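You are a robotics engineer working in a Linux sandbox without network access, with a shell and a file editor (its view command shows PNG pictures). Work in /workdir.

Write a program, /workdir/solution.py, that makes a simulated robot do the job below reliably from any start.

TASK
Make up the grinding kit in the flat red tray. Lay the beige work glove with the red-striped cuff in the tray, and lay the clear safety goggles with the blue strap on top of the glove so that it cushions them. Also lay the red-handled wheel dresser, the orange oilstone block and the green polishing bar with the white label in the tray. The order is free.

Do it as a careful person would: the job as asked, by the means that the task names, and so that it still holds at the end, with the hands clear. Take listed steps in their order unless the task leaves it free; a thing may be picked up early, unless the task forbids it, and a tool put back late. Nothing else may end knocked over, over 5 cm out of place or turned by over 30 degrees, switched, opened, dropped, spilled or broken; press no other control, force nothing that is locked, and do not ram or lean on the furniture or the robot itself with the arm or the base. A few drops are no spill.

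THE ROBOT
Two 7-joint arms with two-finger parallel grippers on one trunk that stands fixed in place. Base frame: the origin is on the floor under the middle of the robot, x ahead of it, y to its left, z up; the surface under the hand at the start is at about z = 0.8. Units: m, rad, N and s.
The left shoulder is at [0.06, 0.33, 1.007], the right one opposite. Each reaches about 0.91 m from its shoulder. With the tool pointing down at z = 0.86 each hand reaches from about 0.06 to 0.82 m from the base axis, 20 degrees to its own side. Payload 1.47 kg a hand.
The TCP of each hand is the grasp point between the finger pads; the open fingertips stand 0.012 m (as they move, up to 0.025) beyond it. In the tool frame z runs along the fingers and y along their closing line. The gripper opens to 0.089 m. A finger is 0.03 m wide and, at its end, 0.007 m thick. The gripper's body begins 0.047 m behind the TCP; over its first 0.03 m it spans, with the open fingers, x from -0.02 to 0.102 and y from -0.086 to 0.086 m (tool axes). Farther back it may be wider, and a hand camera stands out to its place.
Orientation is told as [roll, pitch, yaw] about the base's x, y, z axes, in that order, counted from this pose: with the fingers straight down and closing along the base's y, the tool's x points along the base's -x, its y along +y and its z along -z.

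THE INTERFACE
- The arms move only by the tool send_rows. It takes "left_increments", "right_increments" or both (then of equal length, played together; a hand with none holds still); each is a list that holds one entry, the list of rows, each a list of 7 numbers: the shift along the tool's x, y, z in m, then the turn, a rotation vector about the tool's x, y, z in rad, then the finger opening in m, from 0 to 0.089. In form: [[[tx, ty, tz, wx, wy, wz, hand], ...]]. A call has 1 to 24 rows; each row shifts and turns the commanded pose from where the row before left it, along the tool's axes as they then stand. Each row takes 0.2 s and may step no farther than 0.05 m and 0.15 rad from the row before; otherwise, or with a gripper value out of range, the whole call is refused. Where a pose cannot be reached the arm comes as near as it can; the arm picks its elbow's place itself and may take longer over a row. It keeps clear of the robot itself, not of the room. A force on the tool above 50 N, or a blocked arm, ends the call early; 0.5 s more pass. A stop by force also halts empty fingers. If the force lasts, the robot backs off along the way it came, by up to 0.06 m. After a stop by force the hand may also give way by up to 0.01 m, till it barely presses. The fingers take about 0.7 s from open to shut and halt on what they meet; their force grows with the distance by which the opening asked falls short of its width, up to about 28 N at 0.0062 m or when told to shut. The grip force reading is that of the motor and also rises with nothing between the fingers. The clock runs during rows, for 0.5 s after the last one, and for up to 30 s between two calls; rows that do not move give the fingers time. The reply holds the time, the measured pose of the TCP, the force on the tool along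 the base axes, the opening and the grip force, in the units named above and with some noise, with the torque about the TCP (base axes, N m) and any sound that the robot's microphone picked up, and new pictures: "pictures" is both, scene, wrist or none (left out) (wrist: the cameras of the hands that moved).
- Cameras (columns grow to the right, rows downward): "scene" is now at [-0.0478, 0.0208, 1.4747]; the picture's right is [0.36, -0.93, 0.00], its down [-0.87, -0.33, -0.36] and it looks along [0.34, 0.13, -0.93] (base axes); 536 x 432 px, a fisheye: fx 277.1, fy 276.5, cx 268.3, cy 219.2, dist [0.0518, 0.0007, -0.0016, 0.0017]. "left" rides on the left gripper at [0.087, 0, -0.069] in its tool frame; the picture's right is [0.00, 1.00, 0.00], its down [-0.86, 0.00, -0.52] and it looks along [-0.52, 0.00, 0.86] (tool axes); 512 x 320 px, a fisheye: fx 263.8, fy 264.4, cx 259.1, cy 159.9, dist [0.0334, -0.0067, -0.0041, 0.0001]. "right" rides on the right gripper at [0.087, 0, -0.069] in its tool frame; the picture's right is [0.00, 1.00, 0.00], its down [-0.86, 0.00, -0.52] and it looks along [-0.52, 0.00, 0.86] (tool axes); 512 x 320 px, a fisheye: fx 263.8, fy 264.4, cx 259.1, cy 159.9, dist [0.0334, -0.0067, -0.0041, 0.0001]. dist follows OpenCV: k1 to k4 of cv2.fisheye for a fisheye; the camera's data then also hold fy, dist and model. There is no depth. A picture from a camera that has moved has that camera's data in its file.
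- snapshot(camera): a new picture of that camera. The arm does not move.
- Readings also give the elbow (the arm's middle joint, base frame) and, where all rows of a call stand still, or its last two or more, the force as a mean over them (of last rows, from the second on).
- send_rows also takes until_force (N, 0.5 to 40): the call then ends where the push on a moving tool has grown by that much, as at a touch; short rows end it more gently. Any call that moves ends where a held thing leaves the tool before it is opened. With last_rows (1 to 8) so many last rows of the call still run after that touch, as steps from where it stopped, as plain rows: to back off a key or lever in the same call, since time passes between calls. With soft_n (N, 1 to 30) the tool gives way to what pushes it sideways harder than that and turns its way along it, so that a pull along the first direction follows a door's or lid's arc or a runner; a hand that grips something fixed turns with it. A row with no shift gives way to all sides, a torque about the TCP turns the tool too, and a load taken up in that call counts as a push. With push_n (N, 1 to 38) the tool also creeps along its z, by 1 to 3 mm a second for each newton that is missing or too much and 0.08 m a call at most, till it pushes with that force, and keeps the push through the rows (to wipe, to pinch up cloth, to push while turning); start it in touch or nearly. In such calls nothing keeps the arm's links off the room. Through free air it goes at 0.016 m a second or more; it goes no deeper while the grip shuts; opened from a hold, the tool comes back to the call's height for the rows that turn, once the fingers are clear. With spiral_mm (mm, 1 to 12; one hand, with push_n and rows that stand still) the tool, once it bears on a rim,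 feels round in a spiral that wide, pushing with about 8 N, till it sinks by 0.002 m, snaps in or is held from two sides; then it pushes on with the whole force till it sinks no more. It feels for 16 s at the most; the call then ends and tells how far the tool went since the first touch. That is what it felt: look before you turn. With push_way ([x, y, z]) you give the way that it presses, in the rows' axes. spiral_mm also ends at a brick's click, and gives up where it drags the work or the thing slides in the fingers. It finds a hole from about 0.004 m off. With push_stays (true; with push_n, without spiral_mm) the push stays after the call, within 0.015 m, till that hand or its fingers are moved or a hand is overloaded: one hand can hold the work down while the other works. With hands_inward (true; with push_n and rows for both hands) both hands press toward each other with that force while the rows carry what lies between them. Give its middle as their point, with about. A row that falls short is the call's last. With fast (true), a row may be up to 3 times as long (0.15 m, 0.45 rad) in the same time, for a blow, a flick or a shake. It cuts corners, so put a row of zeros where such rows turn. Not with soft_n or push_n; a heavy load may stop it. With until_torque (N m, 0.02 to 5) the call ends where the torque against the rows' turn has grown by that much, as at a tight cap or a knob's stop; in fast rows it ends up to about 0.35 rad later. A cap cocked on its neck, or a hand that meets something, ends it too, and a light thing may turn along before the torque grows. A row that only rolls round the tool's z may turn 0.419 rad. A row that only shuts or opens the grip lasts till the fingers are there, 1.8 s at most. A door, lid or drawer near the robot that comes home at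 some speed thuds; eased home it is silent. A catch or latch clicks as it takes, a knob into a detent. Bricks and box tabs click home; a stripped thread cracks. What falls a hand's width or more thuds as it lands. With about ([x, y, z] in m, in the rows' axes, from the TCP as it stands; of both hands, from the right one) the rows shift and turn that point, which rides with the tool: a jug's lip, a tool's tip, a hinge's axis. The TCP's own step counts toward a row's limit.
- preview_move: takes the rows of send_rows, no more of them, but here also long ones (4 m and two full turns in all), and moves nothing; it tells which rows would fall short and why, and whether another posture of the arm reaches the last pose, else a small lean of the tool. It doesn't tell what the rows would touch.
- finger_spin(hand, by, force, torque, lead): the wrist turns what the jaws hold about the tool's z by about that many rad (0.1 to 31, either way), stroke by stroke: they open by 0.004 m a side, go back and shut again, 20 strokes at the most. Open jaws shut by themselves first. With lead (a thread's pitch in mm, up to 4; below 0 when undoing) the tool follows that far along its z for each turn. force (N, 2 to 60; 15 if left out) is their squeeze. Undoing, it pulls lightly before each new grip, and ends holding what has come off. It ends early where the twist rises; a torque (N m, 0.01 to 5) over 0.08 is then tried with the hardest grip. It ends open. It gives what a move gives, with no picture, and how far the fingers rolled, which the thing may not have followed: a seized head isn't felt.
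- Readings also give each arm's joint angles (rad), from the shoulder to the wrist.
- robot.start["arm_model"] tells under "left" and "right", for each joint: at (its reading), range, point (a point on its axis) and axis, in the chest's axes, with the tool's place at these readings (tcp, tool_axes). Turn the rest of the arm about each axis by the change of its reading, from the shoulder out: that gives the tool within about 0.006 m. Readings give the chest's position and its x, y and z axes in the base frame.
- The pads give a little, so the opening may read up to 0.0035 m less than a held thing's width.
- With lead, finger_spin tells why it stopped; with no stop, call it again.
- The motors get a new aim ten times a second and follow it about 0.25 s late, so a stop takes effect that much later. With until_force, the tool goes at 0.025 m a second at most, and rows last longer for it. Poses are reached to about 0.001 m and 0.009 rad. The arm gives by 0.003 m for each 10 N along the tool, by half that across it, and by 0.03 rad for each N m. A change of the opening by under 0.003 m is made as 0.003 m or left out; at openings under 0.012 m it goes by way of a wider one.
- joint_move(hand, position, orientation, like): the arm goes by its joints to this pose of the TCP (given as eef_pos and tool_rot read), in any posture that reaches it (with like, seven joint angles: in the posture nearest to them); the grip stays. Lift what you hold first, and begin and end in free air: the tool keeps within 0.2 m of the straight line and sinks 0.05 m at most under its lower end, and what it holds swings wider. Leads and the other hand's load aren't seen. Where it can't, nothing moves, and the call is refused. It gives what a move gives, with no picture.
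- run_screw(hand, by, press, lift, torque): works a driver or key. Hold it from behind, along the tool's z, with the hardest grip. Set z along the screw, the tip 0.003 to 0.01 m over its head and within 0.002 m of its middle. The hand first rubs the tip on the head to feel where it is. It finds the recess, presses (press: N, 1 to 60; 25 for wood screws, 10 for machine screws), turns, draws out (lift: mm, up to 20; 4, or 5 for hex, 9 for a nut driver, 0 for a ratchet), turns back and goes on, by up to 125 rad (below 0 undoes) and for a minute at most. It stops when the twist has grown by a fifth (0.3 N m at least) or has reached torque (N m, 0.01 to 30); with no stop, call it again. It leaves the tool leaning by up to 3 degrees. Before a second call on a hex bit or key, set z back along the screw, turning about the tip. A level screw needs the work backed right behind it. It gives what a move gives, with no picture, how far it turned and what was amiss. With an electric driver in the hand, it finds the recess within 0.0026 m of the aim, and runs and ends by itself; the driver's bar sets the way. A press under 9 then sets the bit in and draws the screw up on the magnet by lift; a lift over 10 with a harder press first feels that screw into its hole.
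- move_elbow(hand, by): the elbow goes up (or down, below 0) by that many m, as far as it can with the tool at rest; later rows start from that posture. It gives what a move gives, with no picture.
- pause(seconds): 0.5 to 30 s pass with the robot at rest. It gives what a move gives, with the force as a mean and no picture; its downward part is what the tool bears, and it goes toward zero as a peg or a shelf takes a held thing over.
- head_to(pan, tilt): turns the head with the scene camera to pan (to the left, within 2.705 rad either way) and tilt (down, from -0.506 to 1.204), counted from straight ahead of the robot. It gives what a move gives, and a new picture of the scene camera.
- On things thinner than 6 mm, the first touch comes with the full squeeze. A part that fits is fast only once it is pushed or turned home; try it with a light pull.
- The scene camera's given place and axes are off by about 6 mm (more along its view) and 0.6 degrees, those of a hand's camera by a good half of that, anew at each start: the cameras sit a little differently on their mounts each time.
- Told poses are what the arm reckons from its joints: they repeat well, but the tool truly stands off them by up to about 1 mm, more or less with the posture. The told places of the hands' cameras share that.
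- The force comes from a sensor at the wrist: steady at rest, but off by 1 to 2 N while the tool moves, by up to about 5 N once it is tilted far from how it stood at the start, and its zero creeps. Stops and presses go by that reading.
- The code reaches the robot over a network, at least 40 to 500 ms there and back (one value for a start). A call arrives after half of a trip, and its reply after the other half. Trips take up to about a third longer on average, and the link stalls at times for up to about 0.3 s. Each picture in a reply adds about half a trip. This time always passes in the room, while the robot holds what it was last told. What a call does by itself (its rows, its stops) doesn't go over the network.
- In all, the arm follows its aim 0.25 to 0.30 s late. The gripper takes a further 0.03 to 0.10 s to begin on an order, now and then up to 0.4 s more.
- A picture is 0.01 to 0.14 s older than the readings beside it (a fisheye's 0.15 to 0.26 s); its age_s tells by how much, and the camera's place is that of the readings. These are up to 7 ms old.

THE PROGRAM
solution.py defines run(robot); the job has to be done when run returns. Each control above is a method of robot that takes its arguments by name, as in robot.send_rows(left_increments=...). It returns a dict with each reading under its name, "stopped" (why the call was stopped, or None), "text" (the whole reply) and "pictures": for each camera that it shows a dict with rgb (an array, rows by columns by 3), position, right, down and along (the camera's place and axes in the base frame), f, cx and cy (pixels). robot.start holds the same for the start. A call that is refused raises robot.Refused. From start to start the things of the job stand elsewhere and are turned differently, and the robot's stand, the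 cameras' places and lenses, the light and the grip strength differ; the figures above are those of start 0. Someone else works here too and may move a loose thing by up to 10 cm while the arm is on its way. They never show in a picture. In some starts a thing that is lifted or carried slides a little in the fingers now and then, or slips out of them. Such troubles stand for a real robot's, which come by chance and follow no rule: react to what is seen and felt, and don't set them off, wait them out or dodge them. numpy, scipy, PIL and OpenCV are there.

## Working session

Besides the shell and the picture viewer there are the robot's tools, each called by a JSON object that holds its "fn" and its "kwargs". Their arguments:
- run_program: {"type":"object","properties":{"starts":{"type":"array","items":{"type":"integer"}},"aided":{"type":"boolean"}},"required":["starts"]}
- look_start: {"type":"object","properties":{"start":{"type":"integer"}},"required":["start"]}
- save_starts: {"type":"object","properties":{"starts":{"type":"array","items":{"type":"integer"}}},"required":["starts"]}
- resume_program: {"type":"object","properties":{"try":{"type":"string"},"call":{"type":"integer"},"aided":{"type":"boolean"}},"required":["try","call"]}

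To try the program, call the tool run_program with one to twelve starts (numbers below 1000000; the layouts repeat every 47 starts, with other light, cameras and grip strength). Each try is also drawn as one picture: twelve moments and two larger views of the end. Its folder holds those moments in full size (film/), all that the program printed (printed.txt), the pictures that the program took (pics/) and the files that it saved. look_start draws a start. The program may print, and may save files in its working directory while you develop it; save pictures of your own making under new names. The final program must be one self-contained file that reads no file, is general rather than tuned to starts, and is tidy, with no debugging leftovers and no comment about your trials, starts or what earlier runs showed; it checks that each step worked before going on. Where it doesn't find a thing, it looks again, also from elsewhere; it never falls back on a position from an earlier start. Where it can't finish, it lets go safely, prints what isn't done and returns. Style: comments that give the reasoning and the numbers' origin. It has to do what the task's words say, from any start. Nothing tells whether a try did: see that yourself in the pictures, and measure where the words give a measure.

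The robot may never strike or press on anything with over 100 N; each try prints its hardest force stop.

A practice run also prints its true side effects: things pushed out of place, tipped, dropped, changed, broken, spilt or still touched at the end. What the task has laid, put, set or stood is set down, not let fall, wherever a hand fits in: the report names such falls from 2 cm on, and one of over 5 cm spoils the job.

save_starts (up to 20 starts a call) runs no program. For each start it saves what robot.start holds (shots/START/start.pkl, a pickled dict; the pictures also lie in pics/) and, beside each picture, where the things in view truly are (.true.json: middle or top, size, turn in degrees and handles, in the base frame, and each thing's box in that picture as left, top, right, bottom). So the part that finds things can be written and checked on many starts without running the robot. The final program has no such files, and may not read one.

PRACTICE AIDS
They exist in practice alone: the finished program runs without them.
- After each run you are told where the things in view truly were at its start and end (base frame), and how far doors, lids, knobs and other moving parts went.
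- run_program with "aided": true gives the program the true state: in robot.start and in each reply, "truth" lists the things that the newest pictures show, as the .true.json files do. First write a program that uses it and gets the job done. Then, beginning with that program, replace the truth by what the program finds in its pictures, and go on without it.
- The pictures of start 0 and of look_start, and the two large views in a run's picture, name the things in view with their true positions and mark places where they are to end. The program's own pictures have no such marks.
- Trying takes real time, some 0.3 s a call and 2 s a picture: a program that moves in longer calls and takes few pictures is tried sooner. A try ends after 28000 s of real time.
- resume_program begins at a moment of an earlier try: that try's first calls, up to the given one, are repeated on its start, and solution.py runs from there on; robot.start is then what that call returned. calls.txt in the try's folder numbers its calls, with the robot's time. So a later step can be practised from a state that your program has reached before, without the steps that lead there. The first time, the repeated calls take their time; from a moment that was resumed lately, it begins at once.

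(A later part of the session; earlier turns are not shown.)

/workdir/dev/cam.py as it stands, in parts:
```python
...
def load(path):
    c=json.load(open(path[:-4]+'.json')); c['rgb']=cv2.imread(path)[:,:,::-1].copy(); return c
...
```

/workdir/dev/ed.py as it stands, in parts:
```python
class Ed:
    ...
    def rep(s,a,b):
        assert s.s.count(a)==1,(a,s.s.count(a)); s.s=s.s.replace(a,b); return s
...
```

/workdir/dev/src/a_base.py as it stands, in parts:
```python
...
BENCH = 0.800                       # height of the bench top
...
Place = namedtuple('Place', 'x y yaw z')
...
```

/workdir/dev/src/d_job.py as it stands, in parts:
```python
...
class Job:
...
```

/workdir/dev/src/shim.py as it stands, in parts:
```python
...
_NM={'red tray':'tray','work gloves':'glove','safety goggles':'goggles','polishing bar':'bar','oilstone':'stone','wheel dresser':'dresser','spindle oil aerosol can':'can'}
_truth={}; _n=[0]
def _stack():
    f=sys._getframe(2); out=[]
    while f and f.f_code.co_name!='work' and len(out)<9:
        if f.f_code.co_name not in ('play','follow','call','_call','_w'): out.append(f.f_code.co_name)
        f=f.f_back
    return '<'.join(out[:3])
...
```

```bash
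cd /workdir; cat dev/src/c_plan.py
```

```text
# ------------------------------------------------------------ grips and plans

# What the pads close on: its middle in the thing's own axes, its thickness, and
# the height down to which the fingertips go.  The goggles are taken by the frame,
# one finger inside the strap and above the nose piece.
Hold = namedtuple('Hold', 'middle width floor')
HOLD = {
    'bar': Hold((0, 0, 0.016), 0.035, 0.004),
    'stone': Hold((0, 0, 0.011), 0.040, 0.003),
    'dresser': Hold((0.012, 0, 0.012), 0.023, 0.003),
    'goggles': Hold((0, -0.055, 0.062), 0.046, 0.029),
    'glove': Hold((0, 0, 0.045), 0.029, 0.030),     # by a raised side strip, see below
}
PITCHES = (0, 0.15, 0.3, 0.45, 0.6)
# Rolling lifts one finger, so the lower the thing, the less it may roll.
ROLL_LIMIT = {'bar': 0.34, 'stone': 0.18, 'dresser': 0.18, 'goggles': 0.3}
CARRY = 0.045       # loads travel this high: over the 25 mm rim, and a slip is no long fall
EASE = 0.007        # each finger backs off this far to let go between other things

# The glove is a flat slab too wide for the jaws.  It bends only along two lines,
# 27 mm to each side of its middle, so a side strip is folded up and then gripped.
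FOLD_LINE = 0.027
GLOVE_EDGE = {-1: 0.071, 1: 0.077}      # from the middle; +1 is the thumb's side
GLOVE_DROP = 0.105                      # how far the rest hangs down below a fold line

# pick: the tool's pose in the thing's own axes; hold: the same for setting it down;
# spot: where it goes, in the axes of the tray (goggles: of the glove).
Plan = namedtuple('Plan', 'cost hand opening pick hold spot side', defaults=(0,))


def hover_height(name):
    """How far over its grip a hand has its fingertips 18 mm clear of the thing."""
    return SIZE[name][2] + 0.018 - (0.004 if name == 'glove' else HOLD[name].floor)


def grip_pose(hold, axes, opening, shift=0.0):
    """The tool aimed at the hold's middle (plus a shift along u), its lowest tip at the floor."""
    tips = np.vstack([finger_points(w)[:12] for w in (opening, hold.width)])
    lowest = (axes[..., 2, :] @ tips.T).min(-1)
    depth = (hold.floor - hold.middle[2] - lowest) / axes[..., 2, 2]
    return hold.middle + np.multiply.outer(shift, EX) + depth[..., None] * axes[..., 2], axes


def best_picks(name, hand, places):
    """The cheapest way to pick a thing up, for each camera side, pitch and grip point.

    These stay the same till it is set down.  For the farthest spots a tool is held
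    30 mm off its middle.  Far things that lie across the arm also need some roll,
    or jaws that come askew and turn the thing as they shut.
    """
    hold, obstacles = HOLD[name], blocks(places, [name])
    rolls = ROLL_LIMIT[name] * np.linspace(-1, 1, 5)
    skews = (0, -0.2, 0.2, -0.4, 0.4) if name in TOOLS else (0,)
    leans = [(pitch, 0) for pitch in PITCHES] + [(PITCHES[-1], 0.03)] * (name in TOOLS)
    towards, pitches, shifts = np.array([(side, pitch, -back * np.cos(side)) for side in (0, np.pi)
                                         for pitch, back in leans]).T[..., None]
    best = [Plan(np.inf, hand, 0, None, None, None)] * len(towards)
    for skew, slack in itertools.product(skews, (0.03, 0.018)):
        opening = min(WIDEST, hold.width / np.cos(skew) + 0.045 * abs(np.tan(skew)) + slack)
        picks = grip_pose(hold, tool_axes(towards + skew, pitches, rolls), opening, shifts)
        poses = pose_at(places[name], picks)
        costs = (np.maximum(effort(hand, poses, opening, obstacles),
                            effort(hand, raised(poses, hover_height(name)), opening, obstacles))
                 + 3 * pitches ** 2 + 2 * (rolls / ROLL_LIMIT[name]) ** 2 + 80 * abs(shifts)
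                 + 5 * abs(skew) + 1.0 * (slack < 0.02))
        for i, j in enumerate(costs.argmin(1)):
            if costs[i, j] < best[i].cost:
                level = tool_axes(towards[i, 0], pitches[i, 0], rolls[j] / 2)
                best[i] = Plan(costs[i, j], hand, opening, (picks[0][i, j], picks[1][i, j]),
                               grip_pose(hold, level, hold.width, shifts[i, 0]), None)
    return [plan for plan in best if plan.cost < NEVER]


def poses_over(under, spots, hold):
    """Tool poses in the base frame that bring a held thing to each of many spots."""
    turns = rot(UP, spots[:, 2])
    return pose_at(under, (spots[:, [0, 1, 3]] + turns @ hold[0], turns @ hold[1]))


def turning(hand, a, b):
    """A small cost for twisting the wrist between two poses."""
    return 0.3 * abs(posture(hand, a)[3] - posture(hand, b)[3])


def footprints(name, spots):
    """Half sizes, along the tray's axes, of a tool at the spots and of the fingers on it."""
    halves = np.array([np.array(SIZE[name][:2]) / 2, [0.05, HOLD[name].width / 2 + EASE + 0.011]])
    across = abs(np.sin(spots[:, 2])) > 0.5
    return np.where(across[:, None, None], halves[:, ::-1], halves)


def tool_options(name, hands, places):
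    """All spots in the tray that a tool can be brought to: spots, costs and plans."""
    tray = places['tray']
    grid = itertools.product(np.arange(-0.18, 0.181, 0.012), np.arange(-0.108, 0.109, 0.009),
                             np.arange(4) * np.pi / 2, [TRAY_FLOOR - BENCH])
    spots = np.array(list(grid))
    wall_gap = (TRAY_ROOM - abs(spots[:, :2]) - footprints(name, spots).max(1)).min(1)
    spots, wall_gap = spots[wall_gap > 0.003], wall_gap[wall_gap > 0.003]
    plans = [plan for hand in hands for plan in best_picks(name, hand, places)]
    if not plans:
        return spots[:0], np.zeros(0), []
    costs = []
    for plan in plans:
        poses = raised(poses_over(tray, spots, plan.hold), CARRY)
        costs.append(plan.cost + strain(plan.hand, poses)
                     + turning(plan.hand, pose_at(places[name], plan.pick), poses))
    which, costs = np.argmin(costs, 0), np.min(costs, 0) + crowding(wall_gap)
    # A tool fills the same room end for end: keep the cheaper way round.
    order = np.argsort(costs)
    rooms = np.round(np.c_[spots[order, :2], abs(np.sin(spots[order, 2]))], 4) + 0.0
    keep = order[np.unique(rooms, axis=0, return_index=True)[1]]
    keep = keep[costs[keep] < NEVER]
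    return spots[keep], costs[keep], [plans[i] for i in which[keep]]


def share_out(options, places, waiting):
    """Spots for up to three tools together: the whole cost, and each one's plan.

    options: tool_options by name.  waiting: what will have left its present place.
    """
    obstacles = blocks(places, ['tray', *waiting])
    short = {}
    for name, (spots, costs, plans) in options.items():
        fingers = finger_points(HOLD[name].width + 2 * EASE)[12:18] * [3, 1, 0]
        points = np.vstack([outline(name), fingers])
        points = carried(points, poses_over(places['tray'], spots, (np.zeros(3), np.eye(3))))
        costs = costs + crowding(clearance(points, obstacles))
        # The cheapest spot of each 24 x 18 mm cell keeps the joint search small.
        order = np.argsort(costs)
        cells = np.c_[np.floor(spots[order, :2] / [0.024, 0.018] + 0.25),
                      abs(np.sin(spots[order, 2])) > 0.5]
        keep = order[np.sort(np.unique(cells, axis=0, return_index=True)[1])][:160]
        keep = keep[costs[keep] < NEVER]
        if len(keep):
            short[name] = spots[keep], costs[keep], [plans[i] for i in keep]
    names = list(short)
    total = np.zeros([len(short[name][0]) for name in names], np.float32)

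    def spread(values, *axes):
        return values.reshape([n if i in axes else 1 for i, n in enumerate(total.shape)])

    for i, name in enumerate(names):
        total += spread(short[name][1], i)
    for (i, a), (j, b) in itertools.combinations(enumerate(names), 2):
        offset = abs(short[a][0][:, None, :2] - short[b][0][None, :, :2])
        size_a, size_b = footprints(a, short[a][0]), footprints(b, short[b][0])
        gaps = [(offset - size_a[:, None, m] - size_b[None, :, n]).max(-1)
                for m, n in ((0, 0), (0, 1), (1, 0))]   # both are never held at once
        total += spread(crowding(np.min(gaps, 0)), i, j)
    best = np.unravel_index(total.argmin(), total.shape)
    chosen = {name: short[name][2][k]._replace(spot=Place(*short[name][0][k]))
              for name, k in zip(names, best)}
    return float(total[best]) + NEVER * (len(options) - len(names)), chosen


def plan_tool(name, hands, places, waiting):
    """A plan for one tool that leaves room for the others that are still waiting."""
    others = [other for other in waiting if other in TOOLS and other != name and other in places]
    options = {other: tool_options(other, HANDS, places) for other in others}
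    options[name] = tool_options(name, hands, places)
    cost, chosen = share_out(options, places, [name, *waiting])
    if cost >= NEVER:
        cost, chosen = share_out({name: options[name]}, places, [name])
    return chosen.get(name)


def plan_goggles(hands, places):
    """The goggles go on the glove's middle, best with strap and frame along its length."""
    yaws = np.arange(24) * np.pi / 12
    spots = np.array([(u - 0.012 * np.sin(yaw) * abs(np.cos(yaw)), 0.012 * np.cos(yaw) ** 3, yaw,
                       SIZE['glove'][2]) for u in (0, -0.025, 0.025) for yaw in yaws])
    obstacles, best = blocks(places, ['goggles']), None
    for plan in [plan for hand in hands for plan in best_picks('goggles', hand, places)]:
        poses = poses_over(places['glove'], spots, plan.hold)
        costs = (plan.cost + effort(plan.hand, raised(poses, 0.04), plan.opening, obstacles)
                 + turning(plan.hand, pose_at(places['goggles'], plan.pick), poses)
                 + 2 * np.cos(spots[:, 2]) ** 2 + 40 * abs(spots[:, 0]))
        if costs.min() < (best.cost if best else NEVER):
            best = plan._replace(cost=costs.min(), spot=Place(*spots[costs.argmin()]))
    return best


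def fold_up(side, towards):
    """How the fingers fold a side strip up: (position, axes, opening) in the glove's axes.

    One fingertip holds the glove's middle down.  The other starts 10 mm outside
    the edge, closes by 16 mm, which takes up any error in the edge's place, and
    rolls the strip round its fold line till it stays up by itself (77 degrees).
    Gives the closing poses, the rolling poses and the fold line's new place.
    """
    out, x_axis = side * EY, np.cos(towards) * EX
    outer = (GLOVE_EDGE[side] + 0.010) * out + 0.006 * UP
    inner = outer - 0.0857 * out + 0.020 * UP           # 0.088 m off, on the glove's top
    line = (FOLD_LINE - 0.006) * out + 0.013 * UP
    strip = GLOVE_EDGE[side] - FOLD_LINE

    def pose(tip):
        opening = np.linalg.norm(tip - inner)
        along = np.cross(x_axis, tip - inner) / opening
        along *= -np.sign(along[2])
        return ((tip + inner) / 2 - overhang(opening) * along,
                np.stack([x_axis, np.cross(along, x_axis), along], 1), opening)

    closing = [pose(outer - by * out) for by in (0, 0, 0, 0, 0.004, 0.008, 0.012, 0.016, 0.016)]
    rolling = [pose(line + (strip - by) * (np.cos(angle) * out + np.sin(angle) * UP))
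               for angle, by in zip(np.linspace(-0.15, 1.35, 16), np.linspace(0, 0.004, 16))]
    return closing, rolling, line


def strip_grip(side, towards, pitch, roll=0.0):
    """The tool's pose on a raised strip, which leans outwards by roll, in the glove's axes."""
    position, axes = grip_pose(HOLD['glove'], tool_axes(towards, pitch), HOLD['glove'].width)
    lean = rot(EX, -side * roll)
    return side * FOLD_LINE * EY + 0.013 * UP + lean @ (position - 0.013 * UP), lean @ axes


def draping(side, hold):
    """Tool positions, in the laid glove's axes, that let the hanging glove down flat.

    Its low edge lands first and the hand swings down round it, pulling a little
    all the way so that the glove cannot buckle.
    """
    angles = np.linspace(np.pi / 2, 0, 9)[:, None]
    arc = GLOVE_DROP * (np.sin(angles) * UP - 1.05 * (1 - np.cos(angles)) * side * EY)
    return hold[0] + np.vstack([arc[0] + CARRY * UP, arc])


def plan_glove(hands, places, waiting):
    """Which strip to lift, and the corner of the tray that leaves most room for the tools."""
    glove, tray, obstacles = places['glove'], places['tray'], blocks(places, ['glove'])
    options = {name: tool_options(name, HANDS, places)
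               for name in waiting if name in TOOLS and name in places}
    corner = TRAY_ROOM - np.array(SIZE['glove'][:2]) / 2 - 0.022     # 22 mm from two walls
    spots, rooms = [], []
    for u, v in itertools.product((-corner[0], 0, corner[0]), (-corner[1], corner[1])):
        spot = Place(u, v, 0, TRAY_FLOOR - BENCH)
        room = share_out(options, {**places, 'glove': place_on(tray, spot)}, list(options))[0]
        spots += [spot, spot._replace(yaw=np.pi)]
        rooms += [min(room, 100)] * 2
    spots, best = np.array(spots), None
    for hand, side, towards in itertools.product(hands, (-1, 1), (0, np.pi)):
        closing, rolling, _ = fold_up(side, towards)
        folding = max(effort(hand, pose_at(glove, pose), pose[2], obstacles)
                      for pose in (closing[0], rolling[5], rolling[10], rolling[-1]))
        for pitch, roll in itertools.product(PITCHES, (0.25, 0, 0.5)):
            pick, hold = strip_grip(side, towards, pitch), strip_grip(side, towards, pitch, roll)
            at = pose_at(glove, pick)
            lifting = max(effort(hand, at, WIDEST, obstacles),
                          strain(hand, raised(at, GLOVE_DROP + CARRY)))
            if folding + lifting >= NEVER:
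                break
            laying = [effort(hand, poses_over(tray, spots, (position, hold[1])), 0.06, obstacles)
                      for position in draping(side, hold)[::3]]
            # With the strip towards the near wall, the loose edge lands in free room.
            loose_edge_at_wall = side * np.cos(spots[:, 2]) * spots[:, 1] < 0
            costs = (folding + lifting + np.max(laying, 0) + rooms + 3 * loose_edge_at_wall
                     + turning(hand, at, poses_over(tray, spots, hold))
                     + 5 * pitch ** 2 + 3 * abs(roll - 0.25) + 0.5 * (side > 0))
            if costs.min() < (best.cost if best else NEVER):
                best = Plan(costs.min(), hand, WIDEST, pick, hold, Place(*spots[costs.argmin()]), side)
    return best
```

```bash
cd /workdir; cat dev/src/d_job.py
```

```text
# --------------------------------------------------------------------- the job

# Parked out to the sides, the arms hide nothing of the bench from the head camera.
PARKING = {'left': np.array([0.17, 0.62, 1.12]), 'right': np.array([0.17, -0.62, 1.12])}
ELBOW_UP = [-1.2, -0.5, 0.0, 2.2, 0.0, 1.4, 0.0]    # joint angles near that pose, for both arms
TOUCH = 3.0         # N; a moving tool's force reading is off by up to 2 N
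VIEW_DISTANCE = {'tray': 0.42, 'glove': 0.34, 'goggles': 0.28}      # 0.24 for the tools
ATTEMPTS = 5        # for each thing


class Job:
    def __init__(self, robot):
        self.robot = robot
        self.readings = dict(robot.start)
        self.opening = dict.fromkeys(HANDS, WIDEST)     # as last asked for
        self.parked = set()
        self.places = {}        # where each thing was last seen
        self.laid = set()       # what has been set down gently and not dropped since

    # ---- moving

    def call(self, control, **arguments):
        reply = getattr(self.robot, control)(**arguments)
        self.readings.update(reply)
        return reply

    def pose(self, hand):
        turn = Rotation.from_euler('xyz', self.readings[hand + '_tool_rot']).as_matrix()
        return np.array(self.readings[hand + '_eef_pos']), turn @ ZERO_TURN

    def width(self, hand):
        return self.readings[hand + '_width']

    def play(self, hand, poses, **options):
        """One call through (position, axes, opening) steps; gives why it stopped, or None."""
        rows = [[*(a[1].T @ (b[0] - a[0])), *Rotation.from_matrix(a[1].T @ b[1]).as_rotvec(),
                 min(b[2], WIDEST)] for a, b in zip(poses, poses[1:])]
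        self.opening[hand] = rows[-1][6]
        self.parked.discard(hand)
        rows = np.array(rows).tolist()
        return self.call('send_rows', **{hand + '_increments': [rows]}, **options)['stopped']

    def follow(self, hand, poses, step=0.045, opening=None, **options):
        """Move through the poses, by at most `step` a row; gives why it stopped, or None."""
        opening = self.opening[hand] if opening is None else opening
        steps = []
        for a, b in zip([self.pose(hand), *poses], poses):
            angle = Rotation.from_matrix(a[1].T @ b[1]).magnitude()
            count = int(max(np.linalg.norm(b[0] - a[0]) / step, angle / 0.135)) + 1
            steps += zip(*between(a, b, np.arange(1, count + 1) / count), [opening] * count)
        for first in range(0, len(steps), 24):
            # Later calls go on from the commanded pose, which the step before names.
            before = steps[first - 1] if first else self.pose(hand)
            stopped = self.play(hand, [before, *steps[first:first + 24]], **options)
            if stopped:
                return stopped
        return None

    def reach(self, hand, poses, **options):
        """Follow an empty hand's way to its end.

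        Coming off a thing that the fingers only touched stops a call as if it had been lost.
        """
        for _ in range(3):
            stopped = self.follow(hand, poses, **options)
            if not stopped or 'left the tool' not in stopped:
                break
            here = self.pose(hand)[0]
            poses = poses[int(np.argmin([np.linalg.norm(p[0] - here) for p in poses])):]
        if stopped or np.linalg.norm(self.pose(hand)[0] - poses[-1][0]) > 0.012:
            raise Setback(f'the {hand} hand did not get where it was sent ({stopped})')

    def set_fingers(self, hand, opening):
        here = self.pose(hand)
        self.play(hand, [here, (*here, opening)])

    def travel(self, hand, goal, opening=WIDEST):
        """Bring an empty hand to a pose, past all the things."""
        widest = max(opening, self.opening[hand])
        way, _ = route(hand, self.pose(hand), goal, widest, blocks(self.places))
        self.reach(hand, way, opening=opening)

    def lower(self, hand, goal, beyond=0.0):
        """Go to a pose and on downwards till a touch; gives how far above the pose it ended."""
        for _ in range(3):
            stopped = self.follow(hand, [raised(goal, -beyond)], step=0.005, until_force=TOUCH)
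            if not stopped or 'left the tool' not in stopped:
                break
        return self.pose(hand)[0][2] - goal[0][2]

    def rise(self, hand, by):
        """Draw an empty hand up out of the things, and back a little where it is stretched."""
        position, axes = self.pose(hand)
        back = unit((SHOULDER[hand] - position) * [1, 1, 0])
        excess = max(0.0, posture(hand, (position + by * UP, axes))[1] - 0.64)
        self.reach(hand, [(position + by * UP + excess * back, axes)], step=0.02)

    def park(self, hand):
        """Take an arm aside, and give it a posture with room in every joint."""
        if hand in self.parked:
            return
        goal = PARKING[hand], tool_axes(heading(PARKING[hand] - SHOULDER[hand]))
        if self.pose(hand)[0][2] < 1.0:     # a joint move may sink and stray: first get clear
            self.travel(hand, goal)
        turn = Rotation.from_matrix(goal[1] @ ZERO_TURN).as_euler('xyz')
        self.call('joint_move', hand=hand, position=goal[0].tolist(), orientation=turn.tolist(),
                  like=ELBOW_UP)
        self.parked.add(hand)

    # ---- looking

    def look(self, camera):
        """Take a picture and bring the places up to date; gives the names of what it showed."""
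        picture = self.call('snapshot', camera=camera)['pictures'][camera]
        return update_places(self.places, picture, self.readings.get(camera + '_width'))

    def survey(self):
        for hand in HANDS:
            self.park(hand)
        picture = self.call('head_to', pan=0.2, tilt=0.85)['pictures']['scene']
        return update_places(self.places, picture, None)

    def view(self, hand, target, distance, axes=None):
        """Look at a point with a hand's camera, the other arm being out of the way."""
        self.park(HANDS[hand == 'left'])
        axes = self.pose(hand)[1] if axes is None else axes
        upright = tool_axes(heading(axes[:, 0]))
        self.travel(hand, lookout(hand, np.asarray(target), upright, distance, blocks(self.places)))
        return self.look(hand)

    def inspect(self, hand, name, axes=None):
        """Measure a thing from close by; where it is not, look for it."""
        for _ in range(3):
            if name not in self.places and not self.search(name):
                break
            place = self.places[name]
            target = [place.x, place.y, place.z + SIZE[name][2] / 2]
            seen = self.view(hand, target, VIEW_DISTANCE.get(name, 0.24), axes)
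            if name not in seen:
                self.places.pop(name, None)
            elif np.hypot(self.places[name].x - place.x, self.places[name].y - place.y) < 0.04:
                return
        raise Setback(f'the {name} is not to be seen')

    def search(self, name):
        """Look for a thing with the head camera, then over the bench with each hand's."""
        self.survey()
        for x, y in ((0.6, 0.0), (0.7, 0.45), (0.4, 0.4), (0.7, -0.35), (0.4, -0.3)):
            if name not in self.places:
                self.view(HANDS[y < 0], [x, y, BENCH], 0.45)
        return name in self.places

    # ---- one thing

    def in_place(self, name):
        """Whether a thing, as last seen, lies where the task wants it."""
        under = 'glove' if name == 'goggles' else 'tray'
        if not (name in self.laid and name in self.places and under in self.places):
            return False
        place = self.places[name]
        if name == 'goggles':       # the frame and the strap's back both stand on the glove
            feet = to_own(self.places['glove'], to_base(place, [(0, -0.045, 0), (0, 0.04, 0)]))
            return self.in_place('glove') and (abs(feet[:, :2]) < [0.115, 0.062]).all()
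        points = to_base(place, outline(name))
        inside = (abs(to_own(self.places['tray'], points)[:, :2]) < TRAY_ROOM + 0.003).all()
        others = blocks(self.places, ['tray', 'goggles', name] if name in TOOLS else SIZE)
        return inside and clearance(points, others) > -0.008

    def plan(self, name, hands):
        waiting = [other for other in ORDER if other != name and not self.in_place(other)]
        for needed in (name, 'glove' if name == 'goggles' else 'tray'):
            if needed not in self.places and not self.search(needed):
                raise Setback(f'the {needed} is not to be seen')
        if name == 'glove':
            return plan_glove(hands, self.places, waiting)
        if name == 'goggles':
            return plan_goggles(hands, self.places)
        return plan_tool(name, hands, self.places, waiting)

    def first_pose(self, name, plan):
        """Where the hand first meets the thing."""
        if name == 'glove':
            closing = fold_up(plan.side, heading(plan.pick[1][:, 0]))[0]
            return pose_at(self.places[name], closing[0])
        return pose_at(self.places[name], plan.pick)

    def approach(self, name):
        """Plan, and bring the open hand over the thing; a last look shows it is still there."""
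        plan = self.plan(name, HANDS)
        hand = plan.hand if plan else HANDS[self.places[name].y < 0]
        self.inspect(hand, name, plan and self.first_pose(name, plan)[1])
        for _ in range(3):
            plan = self.plan(name, [hand])
            if plan is None:
                raise Setback(f'there is no way to grip the {name} and set it down')
            before = self.places[name]
            self.travel(hand, raised(self.first_pose(name, plan), hover_height(name)), plan.opening)
            self.look(hand)
            if name in self.places and apart(self.places[name], before) < 0.012:
                return plan
            self.inspect(hand, name)
        raise Setback(f'the {name} does not stay where it was seen')

    def holds(self, hand, name):
        """Whether the fingers stand about as far apart as the thing is thick."""
        return -0.012 < self.width(hand) - HOLD[name].width < 0.022

    def grip(self, name, hand, pose):
        """Sink the open fingers round a thing and shut them."""
        above = pose[0] * [1, 1, 0] + self.pose(hand)[0] * UP, pose[1]
        if np.linalg.norm(above[0] - self.pose(hand)[0]) > 0.004:
            self.reach(hand, [above])
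        if self.lower(hand, pose) > 0.006:
            raise Setback(f'the fingers met something above the {name}')
        self.laid.discard(name)
        self.set_fingers(hand, 0.0)
        if not self.holds(hand, name):
            raise Setback(f'the fingers did not close on the {name}')

    def haul(self, name, hand, poses, **options):
        """Move a held thing; gives why the move stopped, or None."""
        stopped = self.follow(hand, poses, **options)
        if not self.holds(hand, name):
            self.places.pop(name, None)
            raise Setback(f'the {name} slipped out of the fingers')
        return stopped

    def carry(self, name, hand, goal, load):
        """Carry a held thing to a pose.  load: its points, measured from the TCP.

        A thing may slide down in the fingers, which shows in their opening, and it
        would then drag along whatever it meets.  So the way is gone in short
        stretches, by touch near other things, and higher after any sign of a slide.
        """
        obstacles, first = blocks(self.places, [name]), self.pose(hand)

        def load_at(pose):
            return load @ rot(UP, heading(pose[1][:, 0]) - heading(first[1][:, 0])).T

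        for higher in (0.0, 0.02, 0.04):
            start, width = raised(self.pose(hand), min(higher, 0.02)), self.width(hand)
            way, _ = route(hand, start, raised(goal, higher), width, obstacles, load_at(start))
            near = [clearance(pose[0] + load_at(pose) - CARRY * UP, obstacles) < 0.03 for pose in way]
            for i in range(0, len(way), 3):
                options = {'until_force': TOUCH} if any(near[i:i + 3]) else {}
                stopped = self.haul(name, hand, way[i:i + 3], step=0.032, **options)
                if stopped or (higher < 0.04 and abs(self.width(hand) - width) > 0.0012):
                    break
            else:
                return
        raise Setback(f'the way with the {name} is barred')

    def move_thing(self, name, plan):
        """Take a tool or the goggles to the planned spot and set it down by touch."""
        hand, place = plan.hand, self.places[name]
        self.grip(name, hand, self.first_pose(name, plan))
        load = to_base(place, outline(name)) - self.pose(hand)[0]
        del self.places[name]
        self.haul(name, hand, [raised(self.pose(hand), CARRY)], step=0.012)
        target = place_on(self.places['glove' if name == 'goggles' else 'tray'], plan.spot)
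        goal = pose_at(target, plan.hold)
        self.carry(name, hand, raised(goal, BENCH + CARRY - target.z), load)
        self.lower(hand, goal, beyond=0.004)
        held = self.holds(hand, name)
        self.set_fingers(hand, min(WIDEST, max(self.width(hand), HOLD[name].width) + 2 * EASE))
        self.places[name] = target
        self.rise(hand, hover_height(name))
        if not held:
            raise Setback(f'the {name} slipped out as it was set down')

    def fold_strip(self, plan):
        """Fold one side strip of the glove up; gives the pose for gripping it."""
        hand, glove = plan.hand, self.places['glove']
        closing, rolling, line = fold_up(plan.side, heading(plan.pick[1][:, 0]))
        start = pose_at(glove, closing[0])
        self.reach(hand, [(start[0] * [1, 1, 0] + self.pose(hand)[0] * UP, start[1])],
                   opening=closing[0][2])
        if abs(self.lower(hand, start, beyond=0.008)) > 0.0065:
            raise Setback('the fingers did not come down astride the edge of the glove')
        self.laid.discard('glove')
        for poses in (closing, rolling):    # 8 N keeps the glove under the inner fingertip
            self.play(hand, poses, push_n=8)
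        position, axes = self.pose(hand)
        out = rot(UP, glove.yaw) @ (plan.side * EY)
        self.reach(hand, [(position + 0.003 * out + 0.012 * UP, axes)], step=0.004)
        pick = pose_at(glove, (plan.pick[0] + (line[1] - plan.side * FOLD_LINE) * EY, plan.pick[1]))
        self.reach(hand, [raised(pick, 0.033)], step=0.01, opening=WIDEST)
        return pick

    def smooth(self, hand, pose, sides):
        """Stroke raised strips of the glove flat, from its middle outwards.

        pose: any tool pose in the glove's axes that the arm reaches there.
        """
        glove, self.opening[hand] = self.places['glove'], 0.0
        over_top = SIZE['glove'][2] + 0.007
        middle = grip_pose(Hold((0, 0, over_top), 0.0, over_top), pose[1], 0.0)
        for side in sides:
            start, end = (pose_at(glove, (middle[0] + side * v * EY, middle[1])) for v in (-0.012, 0.055))
            self.reach(hand, [raised(start, 0.04), raised(start, 0.04)])
            self.lower(hand, start)
            self.follow(hand, [end], step=0.005, until_force=2 * TOUCH)
            self.rise(hand, 0.04)

    def move_glove(self, plan):
        """Lift the glove by a folded-up strip, and drape it over the planned spot."""
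        hand, glove = plan.hand, self.places['glove']
        self.grip('glove', hand, self.fold_strip(plan))
        del self.places['glove']
        # Going up over its middle keeps the trailing side inside the room it lay in.
        position, axes = self.pose(hand)
        inwards = rot(UP, glove.yaw) @ (-plan.side * EY)
        self.haul('glove', hand, [(position + 0.035 * inwards + (GLOVE_DROP + CARRY) * UP, axes)],
                  step=0.015)
        hanging = outline('glove') * [1, 0.3, 0] - (GLOVE_DROP + plan.pick[0][2]) * UP
        target = place_on(self.places['tray'], plan.spot)
        way = [pose_at(target, (position, plan.hold[1])) for position in draping(plan.side, plan.hold)]
        self.carry('glove', hand, way[0], hanging @ rot(UP, glove.yaw).T)
        self.haul('glove', hand, way[1:-2], step=0.012, until_force=2 * TOUCH)
        self.lower(hand, way[-1])
        held = self.holds(hand, 'glove')
        self.set_fingers(hand, 0.06)
        self.places['glove'] = target
        position, axes = self.pose(hand)
        self.reach(hand, [(position - 0.045 * axes[:, 2], axes)], step=0.012)
        if not held:
            raise Setback('the glove slipped out as it was laid down')
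        self.smooth(hand, plan.hold, [plan.side])

    def put(self, name):
        """One attempt at one thing, ending with a look at how it lies."""
        plan = self.approach(name)
        if name == 'glove':
            self.move_glove(plan)
        else:
            self.move_thing(name, plan)
        self.laid.add(name)
        self.inspect(plan.hand, 'tray')

    def let_go(self):
        """After a setback: set down whatever a hand still holds, and get the hands clear."""
        for hand in set(HANDS) - self.parked:
            position, axes = self.pose(hand)
            if self.opening[hand] == 0 and self.width(hand) > 0.008:
                self.lower(hand, (position * [1, 1, 0] + (BENCH + 0.027) * UP, axes))
            if self.opening[hand] == 0:
                self.set_fingers(hand, min(WIDEST, self.width(hand) + 2 * EASE))
            for _ in range(3):
                if self.pose(hand)[0][2] < BENCH + 0.1:
                    position, axes = self.pose(hand)
                    self.follow(hand, [(position * [1, 1, 0] + (BENCH + 0.11) * UP, axes)], step=0.02)

    def work(self):
        """Do what is not done yet, till all is done or the attempts are used up."""
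        self.survey()
        self.inspect('left', 'tray')
        attempts = dict.fromkeys(ORDER, ATTEMPTS)
        while True:
            due = [name for name in ORDER if attempts[name] and not self.in_place(name)
                   and (name != 'goggles' or self.in_place('glove'))]
            if not due:
                return
            attempts[due[0]] -= 1
            try:
                self.put(due[0])
            except (Setback, self.robot.Refused) as setback:
                print(f'{due[0]}: {setback}')
                self.let_go()


def run(robot):
    job = Job(robot)
    job.work()
    for hand in HANDS:
        job.park(hand)
    missing = [name for name in ORDER if not job.in_place(name)]
    print('Not done: ' + ', '.join(missing) if missing else 'The kit is made up.')
```

```bash
cd /workdir; cat dev/src/shim.py dev/src/shim_truth.py dev/build.sh dev/ed.py dev/pr.sh dev/cam.py dev/mont.py dev/lay.py
```

```text
# ---- DEV logging
import pickle, sys, time
np.set_printoptions(precision=3, suppress=True, linewidth=200)
_NM={'red tray':'tray','work gloves':'glove','safety goggles':'goggles','polishing bar':'bar','oilstone':'stone','wheel dresser':'dresser','spindle oil aerosol can':'can'}
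_truth={}; _n=[0]
def _stack():
    f=sys._getframe(2); out=[]
    while f and f.f_code.co_name!='work' and len(out)<9:
        if f.f_code.co_name not in ('play','follow','call','_call','_w'): out.append(f.f_code.co_name)
        f=f.f_back
    return '<'.join(out[:3])
_call0=Job.call
def _call(self,control,**a):
    r=_call0(self,control,**a); _n[0]+=1
    h=a.get('hand') or ('left' if 'left_increments' in a else 'right' if 'right_increments' in a else None)
    if h:
        n=len(a.get(h+'_increments',[[]])[0]); o={k:v for k,v in a.items() if k in('until_force','push_n')}
        print('%3d %6.1f %s %-28s n%-2d %s p %s r %s F %s w %.4f q %s %s'%(_n[0],r['clock'],h[0],_stack(),n,''.join(k[0]+str(v) for k,v in o.items()),r[h+'_eef_pos'],np.round(r[h+'_tool_rot'],2).tolist(),r[h+'_force'],r[h+'_width'],np.round(r[h+'_joint angles'],1).tolist(),('STOP '+r['stopped'][:110]) if r['stopped'] else ''))
        for line in r['text'].split('\n'):
            if any(w in line.lower() for w in ('sound','thud','short','heard')): print('      TEXT',line[:200])
    if r.get('pictures'):
        _truth.clear()
        for t in r.get('truth') or []:
            if t['name'] in _NM: _truth[_NM[t['name']]]=t
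            elif t['name']!='tray': print('      OTHER',t)
        for c,p in r['pictures'].items():
            if not globals().get('MOCK'): pickle.dump(dict(picture=p,camera=c,width=r.get(c+'_width'),truth=dict(_truth),places={k:tuple(v) for k,v in self.places.items()},where=_stack(),readings={k:v for k,v in r.items() if k not in('pictures','truth','text')}),open('view_%03d_%s.pkl'%(_n[0],c),'wb'))
            print('%3d %6.1f PICTURE %s %s'%(_n[0],r['clock'],c,_stack()),' '.join('%s(%.3f %.3f %d z%.3f-%.3f t%d)'%(k,*t['centre'][:2],t['yaw'],*t['foot_top_z'],t['tilt']) for k,t in _truth.items()))
    return r
Job.call=_call
_plan0=Job.plan
def _plan(self,name,hands):
    t=time.time(); p=_plan0(self,name,hands)
    ang=lambda R:np.round([np.arcsin(np.clip(R[2,0]/np.hypot(R[2,0],R[2,2]),-1,1)),np.arcsin(R[2,1]),heading(R[:,1])+np.pi/2],2)
    if p is None: print('    PLAN',name,'NONE')
    else:
        tg=place_on(self.places['glove' if name=='goggles' else 'tray'],p.spot)
        print('    PLAN %s %s cost %.1f open %.3f pick %s hold %s at %s spot %s side %d target %.3f %.3f %d (%.1fs)'%(name,p.hand,p.cost,p.opening,ang(p.pick[1]),ang(p.hold[1]),p.hold[0],np.array(p.spot)[:3],p.side,tg.x,tg.y,np.degrees(tg.yaw),time.time()-t))
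    return p
Job.plan=_plan
_route0=route
def route(*a,**k):
    w,c=_route0(*a,**k)
    if c>12: print('    ROUTE cost %.1f'%c,a[1][0],'->',a[2][0])
    return w,c


# ---- DEV: truth in place of perception
USE_TRUTH = True
def update_places(places, picture, opening):
    seen = set()
    for name, t in _truth.items():
        if t['centre'][2] < 0.7: continue
        z = round(t['foot_top_z'][0], 3)
        z = BENCH if z < 0.801 else z
        places[name] = Place(t['centre'][0], t['centre'][1], np.radians(t['yaw']), z)
        seen.add(name)
    return seen
cd /workdir/dev/src
case $1 in
 truth) cat a_base.py c_plan.py d_job.py shim.py shim_truth.py $2 > ../../solution.py;;
 log) cat a_base.py b_see.py c_plan.py d_job.py shim.py $2 > ../../solution.py;;
 final) cat a_base.py b_see.py c_plan.py d_job.py > ../../solution.py;;
esac
python3 -m py_compile ../../solution.py && wc -l ../../solution.py
class Ed:
    def __init__(s,n): s.p=f'/workdir/dev/src/{n}.py'; s.s=open(s.p).read()
    def rep(s,a,b):
        assert s.s.count(a)==1,(a,s.s.count(a)); s.s=s.s.replace(a,b); return s
    def cut(s,a,b,new):
        i=s.s.index(a); j=s.s.index(b,i); s.s=s.s[:i]+new+s.s[j:]; return s
    def __enter__(s): return s
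    def __exit__(s,t,*a):
        if t is None: open(s.p,'w').write(s.s)
for d in $(ls -d runs/* | tail -${1:-1}); do echo "## $d"; sed 's/ q \[[^]]*\]//; s/ T \[[^]]*\]//; s/STOP None//; s/(left hand)//' $d/printed.txt | cut -c1-${2:-170}; done
import numpy as np, cv2, json, pickle
def project(c,P):
    d=np.asarray(P,float)-np.asarray(c['position'])
    x=d@np.asarray(c['right']);y=d@np.asarray(c['down']);z=d@np.asarray(c['along'])
    r=np.hypot(x,y)+1e-12;t=np.arctan2(r,z);k=c['dist'];t2=t*t
    td=t*(1+t2*(k[0]+t2*(k[1]+t2*(k[2]+t2*k[3]))))
    u=c['f']*td*x/r+c['cx'];v=c['fy']*td*y/r+c['cy']
    u=np.where(t<1.4,u,-1e4)
    return np.stack([u,v],-1)
def load(path):
    c=json.load(open(path[:-4]+'.json')); c['rgb']=cv2.imread(path)[:,:,::-1].copy(); return c
def ortho(c,centre,yaw,z,half=(0.16,0.12),res=0.0004):
    u=np.arange(-half[0],half[0],res);v=np.arange(half[1],-half[1],-res)
    U,V=np.meshgrid(u,v)
    P=np.stack([centre[0]+U*np.cos(yaw)-V*np.sin(yaw),centre[1]+U*np.sin(yaw)+V*np.cos(yaw),np.full_like(U,z)],-1)
    uv=project(c,P).astype(np.float32)
    return cv2.remap(c['rgb'],uv[...,0],uv[...,1],cv2.INTER_CUBIC)
def grid(im,half=(0.16,0.12),res=0.0004,step=0.02):
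    im=im.copy()
    for x in np.arange(-round(half[0]/step),round(half[0]/step)+1)*step:
        X=int(round((x+half[0])/res)); cv2.line(im,(X,0),(X,im.shape[0]),(0,255,255) if abs(x)>1e-6 else (255,255,0),1); cv2.putText(im,'%d'%round(x*1000),(X+2,12),0,0.35,(255,255,0))
    for y in np.arange(-round(half[1]/step),round(half[1]/step)+1)*step:
        Y=int(round((half[1]-y)/res)); cv2.line(im,(0,Y),(im.shape[1],Y),(0,255,255) if abs(y)>1e-6 else (255,255,0),1); cv2.putText(im,'%d'%round(y*1000),(2,Y-2),0,0.35,(255,255,0))
    return im
def save(p,im): cv2.imwrite(p,im[:,:,::-1])
import sys,cv2,numpy as np
def mont(files,out,cols,scale=1.0):
    ims=[cv2.imread(f) for f in files]
    ims=[cv2.resize(i,None,fx=scale,fy=scale,interpolation=cv2.INTER_CUBIC) for i in ims]
    h=max(i.shape[0] for i in ims);w=max(i.shape[1] for i in ims)
    rows=(len(ims)+cols-1)//cols
    M=np.zeros((rows*h,cols*w,3),np.uint8)
    for k,i in enumerate(ims):
        cv2.putText(i,files[k][-28:],(2,12),0,0.4,(0,255,255),1)
        M[k//cols*h:k//cols*h+i.shape[0],k%cols*w:k%cols*w+i.shape[1]]=i
    cv2.imwrite(out,M)
if __name__=='__main__':
    mont(sys.argv[4:],sys.argv[1],int(sys.argv[2]),float(sys.argv[3]))
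import json,glob,numpy as np
NM={'red tray':'tray','work gloves':'glove','safety goggles':'goggles','polishing bar':'bar','oilstone':'stone','wheel dresser':'dresser','spindle oil aerosol can':'can'}
def layout(s):
    th={}
    for c in ('scene','left','right'):
        for t in json.load(open(f'/workdir/shots/{s}/pics/000_{c}.true.json'))['things']:
            if t['name'] in NM: th[NM[t['name']]]=(t['centre'][0],t['centre'][1],np.radians(t['yaw']),0.8)
    return th
```

```bash
cd /workdir; bash dev/build.sh truth
```

```text
1014 ../../solution.py
```

{"fn": "run_program", "kwargs": {"starts": [0], "aided": true}}

```text
start 0: the program crashed; ended at 18 s after 7 calls; force stops 0; side effects: none; picture: runs/011_start0/film.png
truly, at the start (base frame, m): work gloves middle [0.363, 0.539, 0.813], turned -88.0 degrees; tray top [0.49, 0.048, 0.802], turned 150.0 degrees; safety goggles middle [0.667, 0.585, 0.837], turned -85.0 degrees; wheel dresser middle [0.37, -0.283, 0.812], turned -146.0 degrees; oilstone middle [0.736, -0.239, 0.81], turned 0.0 degrees; polishing bar middle [0.616, 0.376, 0.815], turned -163.0 degrees; red tray middle [0.49, 0.048, 0.812], turned 150.0 degrees; spindle oil aerosol can middle [0.6, 0.83, 0.92], turned 60.0 degrees
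truly, at the end (base frame, m): work gloves middle [0.363, 0.539, 0.813], turned -88.0 degrees; tray top [0.49, 0.048, 0.802], turned 150.0 degrees; safety goggles middle [0.667, 0.585, 0.837], turned -85.0 degrees; wheel dresser middle [0.37, -0.283, 0.812], turned -146.0 degrees; oilstone middle [0.736, -0.239, 0.81], turned 0.0 degrees; polishing bar middle [0.616, 0.376, 0.815], turned -163.0 degrees; red tray middle [0.49, 0.048, 0.812], turned 150.0 degrees
  1    4.0 l park<survey                  n0   p [0.1696, 0.62, 1.1197] r [0.0, 0.0, -1.93] F [0.0, 0.1, -0.3] w 0.0888 q [-1.2, -0.5, -0.0, 2.1, -0.0, 1.6, 0.0] 
  2    7.6 r park<survey                  n0   p [0.1696, -0.6203, 1.1201] r [-0.01, -0.0, 1.93] F [0.3, 0.0, 0.3] w 0.0888 q [-1.2, -0.5, -0.0, 2.1, -0.0, 1.6, 0.0] 
  3    9.0 PICTURE scene survey glove(0.363 0.539 -88 z0.800-0.826 t0) goggles(0.667 0.585 -85 z0.799-0.876 t1) dresser(0.370 -0.283 -146 z0.800-0.823 t0) stone(0.736 -0.239 0 z0.800-0.820 t0) bar(0.616 0.376 -163 z0.800-0.830 t0)
  4   10.3 PICTURE scene survey<search<inspect glove(0.363 0.539 -88 z0.800-0.826 t0) goggles(0.667 0.585 -85 z0.799-0.876 t1) dresser(0.370 -0.283 -146 z0.800-0.823 t0) stone(0.736 -0.239 0 z0.800-0.820 t0) bar(0.616 0.376 -163 z0.800-0.830 t0)
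  5   15.9 l reach<travel<view            n24  p [0.5954, 0.1475, 1.1266] r [0.09, -0.01, -1.93] F [0.1, 0.5, 0.1] w 0.0888 q [-2.0, -0.5, 1.9, 1.2, 0.5, 1.6, 1.3] 
  6   17.2 l reach<travel<view            n2   p [0.6136, 0.1254, 1.1264] r [0.09, -0.02, -1.94] F [-0.3, -0.1, -0.1] w 0.0888 q [-2.1, -0.6, 2.0, 1.1, 0.6, 1.7, 1.3] 
Traceback (most recent call last):
  File "solution.py", line 950, in run
    job.work()
    ~~~~~~~~^^
  File "solution.py", line 933, in work
    self.inspect('left', 'tray')
    ~~~~~~~~~~~~^^^^^^^^^^^^^^^^
  File "solution.py", line 711, in inspect
    if name not in self.places and not self.search(name):
                                       ~~~~~~~~~~~^^^^^^
  File "solution.py", line 727, in search
    self.view(HANDS[y < 0], [x, y, BENCH], 0.45)
    ~~~~~~~~~^^^^^^^^^^^^^^^^^^^^^^^^^^^^^^^^^^^
  File "solution.py", line 706, in view
    return self.look(hand)
           ~~~~~~~~~^^^^^^
  File "solution.py", line 691, in look
    picture = self.call('snapshot', camera=camera)['pictures'][camera]
              ~~~~~~~~~^^^^^^^^^^^^^^^^^^^^^^^^^^^
  File "solution.py", line 984, in _call
    print('%3d %6.1f PICTURE %s %s'%(_n[0],r['clock'],c,_stack()),' '.join('%s(%.3f %.3f %d z%.3f-%.3f t%d)'%(k,*t['centre'][:2],t['yaw'],*t['foot_top_z'],t['tilt']) for k,t in _truth.items()))
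                                           ~^^^^^^^^^
KeyError: 'clock'
```

```bash
cd /workdir; ls runs/011_start0 runs/011_start0/pics; python3 -c "
import pickle,glob
for f in sorted(glob.glob('runs/011_start0/**/view*.pkl',recursive=True)):
    d=pickle.load(open(f,'rb')); print(f,list(d['truth']))
"; cat shots/0/pics/000_scene.true.json | head -c 1800; cat runs/011_start0/calls.txt
```

```text
runs/011_start0:
calls.txt
film
film.png
pics
printed.txt
solution.py
view_003_scene.pkl
view_004_scene.pkl
view_007_left.pkl

runs/011_start0/pics:
000_left.json
000_left.png
000_right.json
000_right.png
000_scene.json
000_scene.png
004_scene.json
004_scene.png
005_scene.json
005_scene.png
009_left.json
009_left.png
runs/011_start0/view_003_scene.pkl ['glove', 'goggles', 'dresser', 'stone', 'bar']
runs/011_start0/view_004_scene.pkl ['glove', 'goggles', 'dresser', 'stone', 'bar']
runs/011_start0/view_007_left.pkl ['glove', 'goggles', 'dresser', 'stone', 'bar', 'tray']
{"time_s": 0.0, "things": [{"name": "work gloves", "centre": [0.363, 0.539, 0.813], "size": [0.27, 0.161, 0.026], "yaw": -88.0, "tilt": 0, "foot_top_z": [0.8, 0.826], "box": [121, 100, 203, 157]}, {"name": "tray", "top": [0.49, 0.048, 0.802], "size": [0.408, 0.288], "yaw": 150.0}, {"name": "safety goggles", "centre": [0.667, 0.585, 0.837], "size": [0.164, 0.159, 0.076], "yaw": -85.0, "tilt": 1, "foot_top_z": [0.799, 0.876], "box": [172, 51, 222, 85]}, {"name": "wheel dresser", "centre": [0.37, -0.283, 0.812], "size": [0.15, 0.036, 0.023], "yaw": -146.0, "tilt": 0, "foot_top_z": [0.8, 0.823], "box": [409, 187, 438, 239]}, {"name": "oilstone", "centre": [0.736, -0.239, 0.81], "size": [0.12, 0.04, 0.02], "yaw": 0.0, "tilt": 0, "foot_top_z": [0.8, 0.82], "box": [410, 104, 430, 134]}, {"name": "polishing bar", "centre":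 [0.616, 0.376, 0.815], "size": [0.12, 0.035, 0.03], "yaw": -163.0, "tilt": 0, "foot_top_z": [0.8, 0.83], "box": [235, 72, 251, 100]}, {"name": "red tray", "centre": [0.49, 0.048, 0.812], "size": [0.42, 0.3, 0.025], "yaw": 150.0, "tilt": 0, "foot_top_z": [0.8, 0.825], "box": [240, 85, 407, 218]}, {"name": "spindle oil aerosol can", "centre": [0.6, 0.83, 0.92], "size": [0.062, 0.062, 0.24], "yaw": 60.0, "tilt": 0, "foot_top_z": [0.8, 1.04], "box": [105, 14, 158, 83]}]}1 4.0 s joint_move
2 7.6 s joint_move
3 9.0 s head_to
4 10.3 s head_to
5 15.9 s send_rows
6 17.2 s send_rows
7 17.4 s snapshot
```

View /workdir/runs/011_start0/pics/004_scene.png

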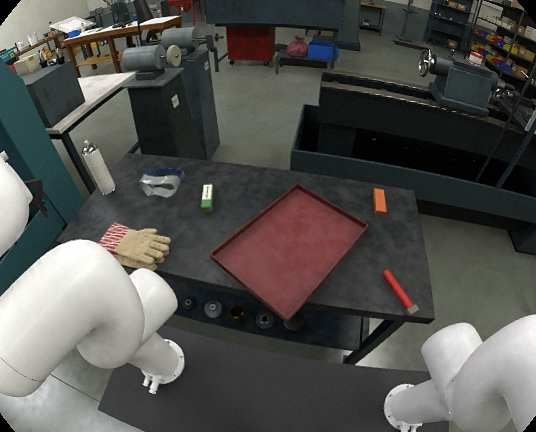

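```bash
cd /workdir; PYTHONPATH=dev python3 - <<'E'
from ed import Ed
with Ed('shim') as e:
    e.rep("            elif t['name']!='tray': print('      OTHER',t)","""            elif t['name']=='tray': _truth.setdefault('tray',dict(centre=t['top'],yaw=t['yaw'],foot_top_z=[0.8,0.825],tilt=0))
            else: print('      OTHER',t)""")
    e.rep("print('%3d %6.1f PICTURE %s %s'%(_n[0],r['clock'],c,_stack())","print('%3d %6.1f PICTURE %s %s'%(_n[0],self.readings['clock'],c,_stack())")
    e.rep("readings={k:v for k,v in r.items() if k not in('pictures','truth','text')}","readings={k:v for k,v in self.readings.items() if k not in('pictures','truth','text')}")
    e.rep("width=r.get(c+'_width')","width=self.readings.get(c+'_width')")
    e.s+='''
_init0=Job.__init__
def _init(self,robot):
    _init0(self,robot)
    for t in robot.start.get('truth') or []:
        if globals().get('USE_TRUTH') and _NM.get(t['name'])=='can': self.places['can']=Place(*t['centre'][:2],0,BENCH)
Job.__init__=_init
import io, contextlib
_run0=run
def run(robot):
    # the full log goes to a file; only setbacks are printed
    buf=io.StringIO()
    try:
        with contextlib.redirect_stdout(buf): _run0(robot)
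    finally:
        open('log.txt','w').write(buf.getvalue())
        for line in buf.getvalue().split('\\n'):
            if line and not line[0] in ' 0123456789': print(line[:200])
'''
E
cat dev/mock.py | head -30; bash dev/build.sh truth
```

```text
import sys,time,io,contextlib; sys.path.insert(0,'dev')
from lay import *
G={'MOCK':True}
exec(''.join(open(f'dev/src/{n}.py').read() for n in ('a_base','c_plan','d_job','shim','shim_truth')),G)
globals().update({k:v for k,v in G.items() if not k.startswith('__')})
INV={v:k for k,v in NM.items()}
class Mock:
    class Refused(Exception): pass
    def __init__(s,lay):
        s.P={k:Place(*v) for k,v in lay.items()}; s.t=0; s.held={}
        s.pose={'left':(np.array([.45,.3,1.05]),ZERO_TURN),'right':(np.array([.4,-.1,1.05]),ZERO_TURN)}; s.w={h:.089 for h in HANDS}; s.start=s.rep(); s.worst=0
    def rep(s,pic=None,stopped=None):
        r={'clock':s.t,'stopped':stopped,'text':'','pictures':{pic:{}} if pic else {}}
        for h in HANDS:
            r.update({h+'_eef_pos':s.pose[h][0].round(4).tolist(),h+'_tool_rot':Rotation.from_matrix(s.pose[h][1]@ZERO_TURN).as_euler('xyz').tolist(),h+'_width':s.w[h],h+'_force':[0,0,0],h+'_joint angles':list(map(float,posture(h,s.pose[h])[1:]))})
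        if pic: r['truth']=[dict(name=INV[k],centre=[p.x,p.y,p.z],yaw=np.degrees(p.yaw),tilt=0,foot_top_z=[p.z,p.z]) for k,p in s.P.items()]
        return r
    def snapshot(s,camera): s.t+=.4; return s.rep(camera)
    def head_to(s,**k): s.t+=2; return s.rep('scene')
    def joint_move(s,hand,position,orientation,like):
        s.pose[hand]=np.array(position),Rotation.from_euler('xyz',orientation).as_matrix()@ZERO_TURN; s.t+=3; return s.rep()
    def send_rows(s,until_force=None,push_n=None,**k):
        (key,(rows,)),=[(a,b) for a,b in k.items() if 'incr' in a]; h=key.split('_')[0]; assert 1<=len(rows)<=24; s.t+=.8
        for r in rows:
            r=np.array(r); assert np.linalg.norm(r[:3])<=.05 and np.linalg.norm(r[3:6])<=.15 and 0<=r[6]<=.089,r
            p,R=s.pose[h]; s.pose[h]=p+R@r[:3],R@Rotation.from_rotvec(r[3:6]).as_matrix(); s.t+=max(.2,np.linalg.norm(r[:3])/.025 if until_force else 0)
            _,reach,bend,tw=posture(h,s.pose[h])
            if reach>.648 or abs(tw)>2.9 or bend<-.2 or reach<.17: print('    BAD posture',reach,bend,tw)
            if s.job.name and s.job.name=='glove' and until_force and not s.held and s.job.folding and s.pose[h][0][2]<s.job.folding: return s.rep(stopped='force')
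            if r[6]==0 and h not in s.held and len(rows)==1 and s.pose[h][0][2]<.9 and s.w[h]>.03:
1033 ../../solution.py
```

{"fn": "run_program", "kwargs": {"starts": [0], "aided": true}}

```text
start 0: the program ran to its end; ended at 393 s after 177 calls; force stops 0; side effects: none; picture: runs/012_start0/film.png
truly, at the start (base frame, m): work gloves middle [0.363, 0.539, 0.813], turned -88.0 degrees; tray top [0.49, 0.048, 0.802], turned 150.0 degrees; safety goggles middle [0.667, 0.585, 0.837], turned -85.0 degrees; wheel dresser middle [0.37, -0.283, 0.812], turned -146.0 degrees; oilstone middle [0.736, -0.239, 0.81], turned 0.0 degrees; polishing bar middle [0.616, 0.376, 0.815], turned -163.0 degrees; red tray middle [0.49, 0.048, 0.812], turned 150.0 degrees; spindle oil aerosol can middle [0.6, 0.83, 0.92], turned 60.0 degrees
truly, at the end (base frame, m): work gloves middle [0.557, 0.058, 0.816], turned 151.0 degrees; tray top [0.49, 0.048, 0.802], turned 150.0 degrees; safety goggles middle [0.558, 0.058, 0.866], turned -118.0 degrees; wheel dresser middle [0.363, 0.018, 0.815], turned -30.0 degrees; oilstone middle [0.377, 0.143, 0.813], turned 60.0 degrees; polishing bar middle [0.549, -0.09, 0.818], turned 150.0 degrees
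glove: the fingers did not close on the glove
glove: the fingers did not close on the glove
glove: the fingers did not close on the glove
bar: the bar slipped out of the fingers
The kit is made up.
```

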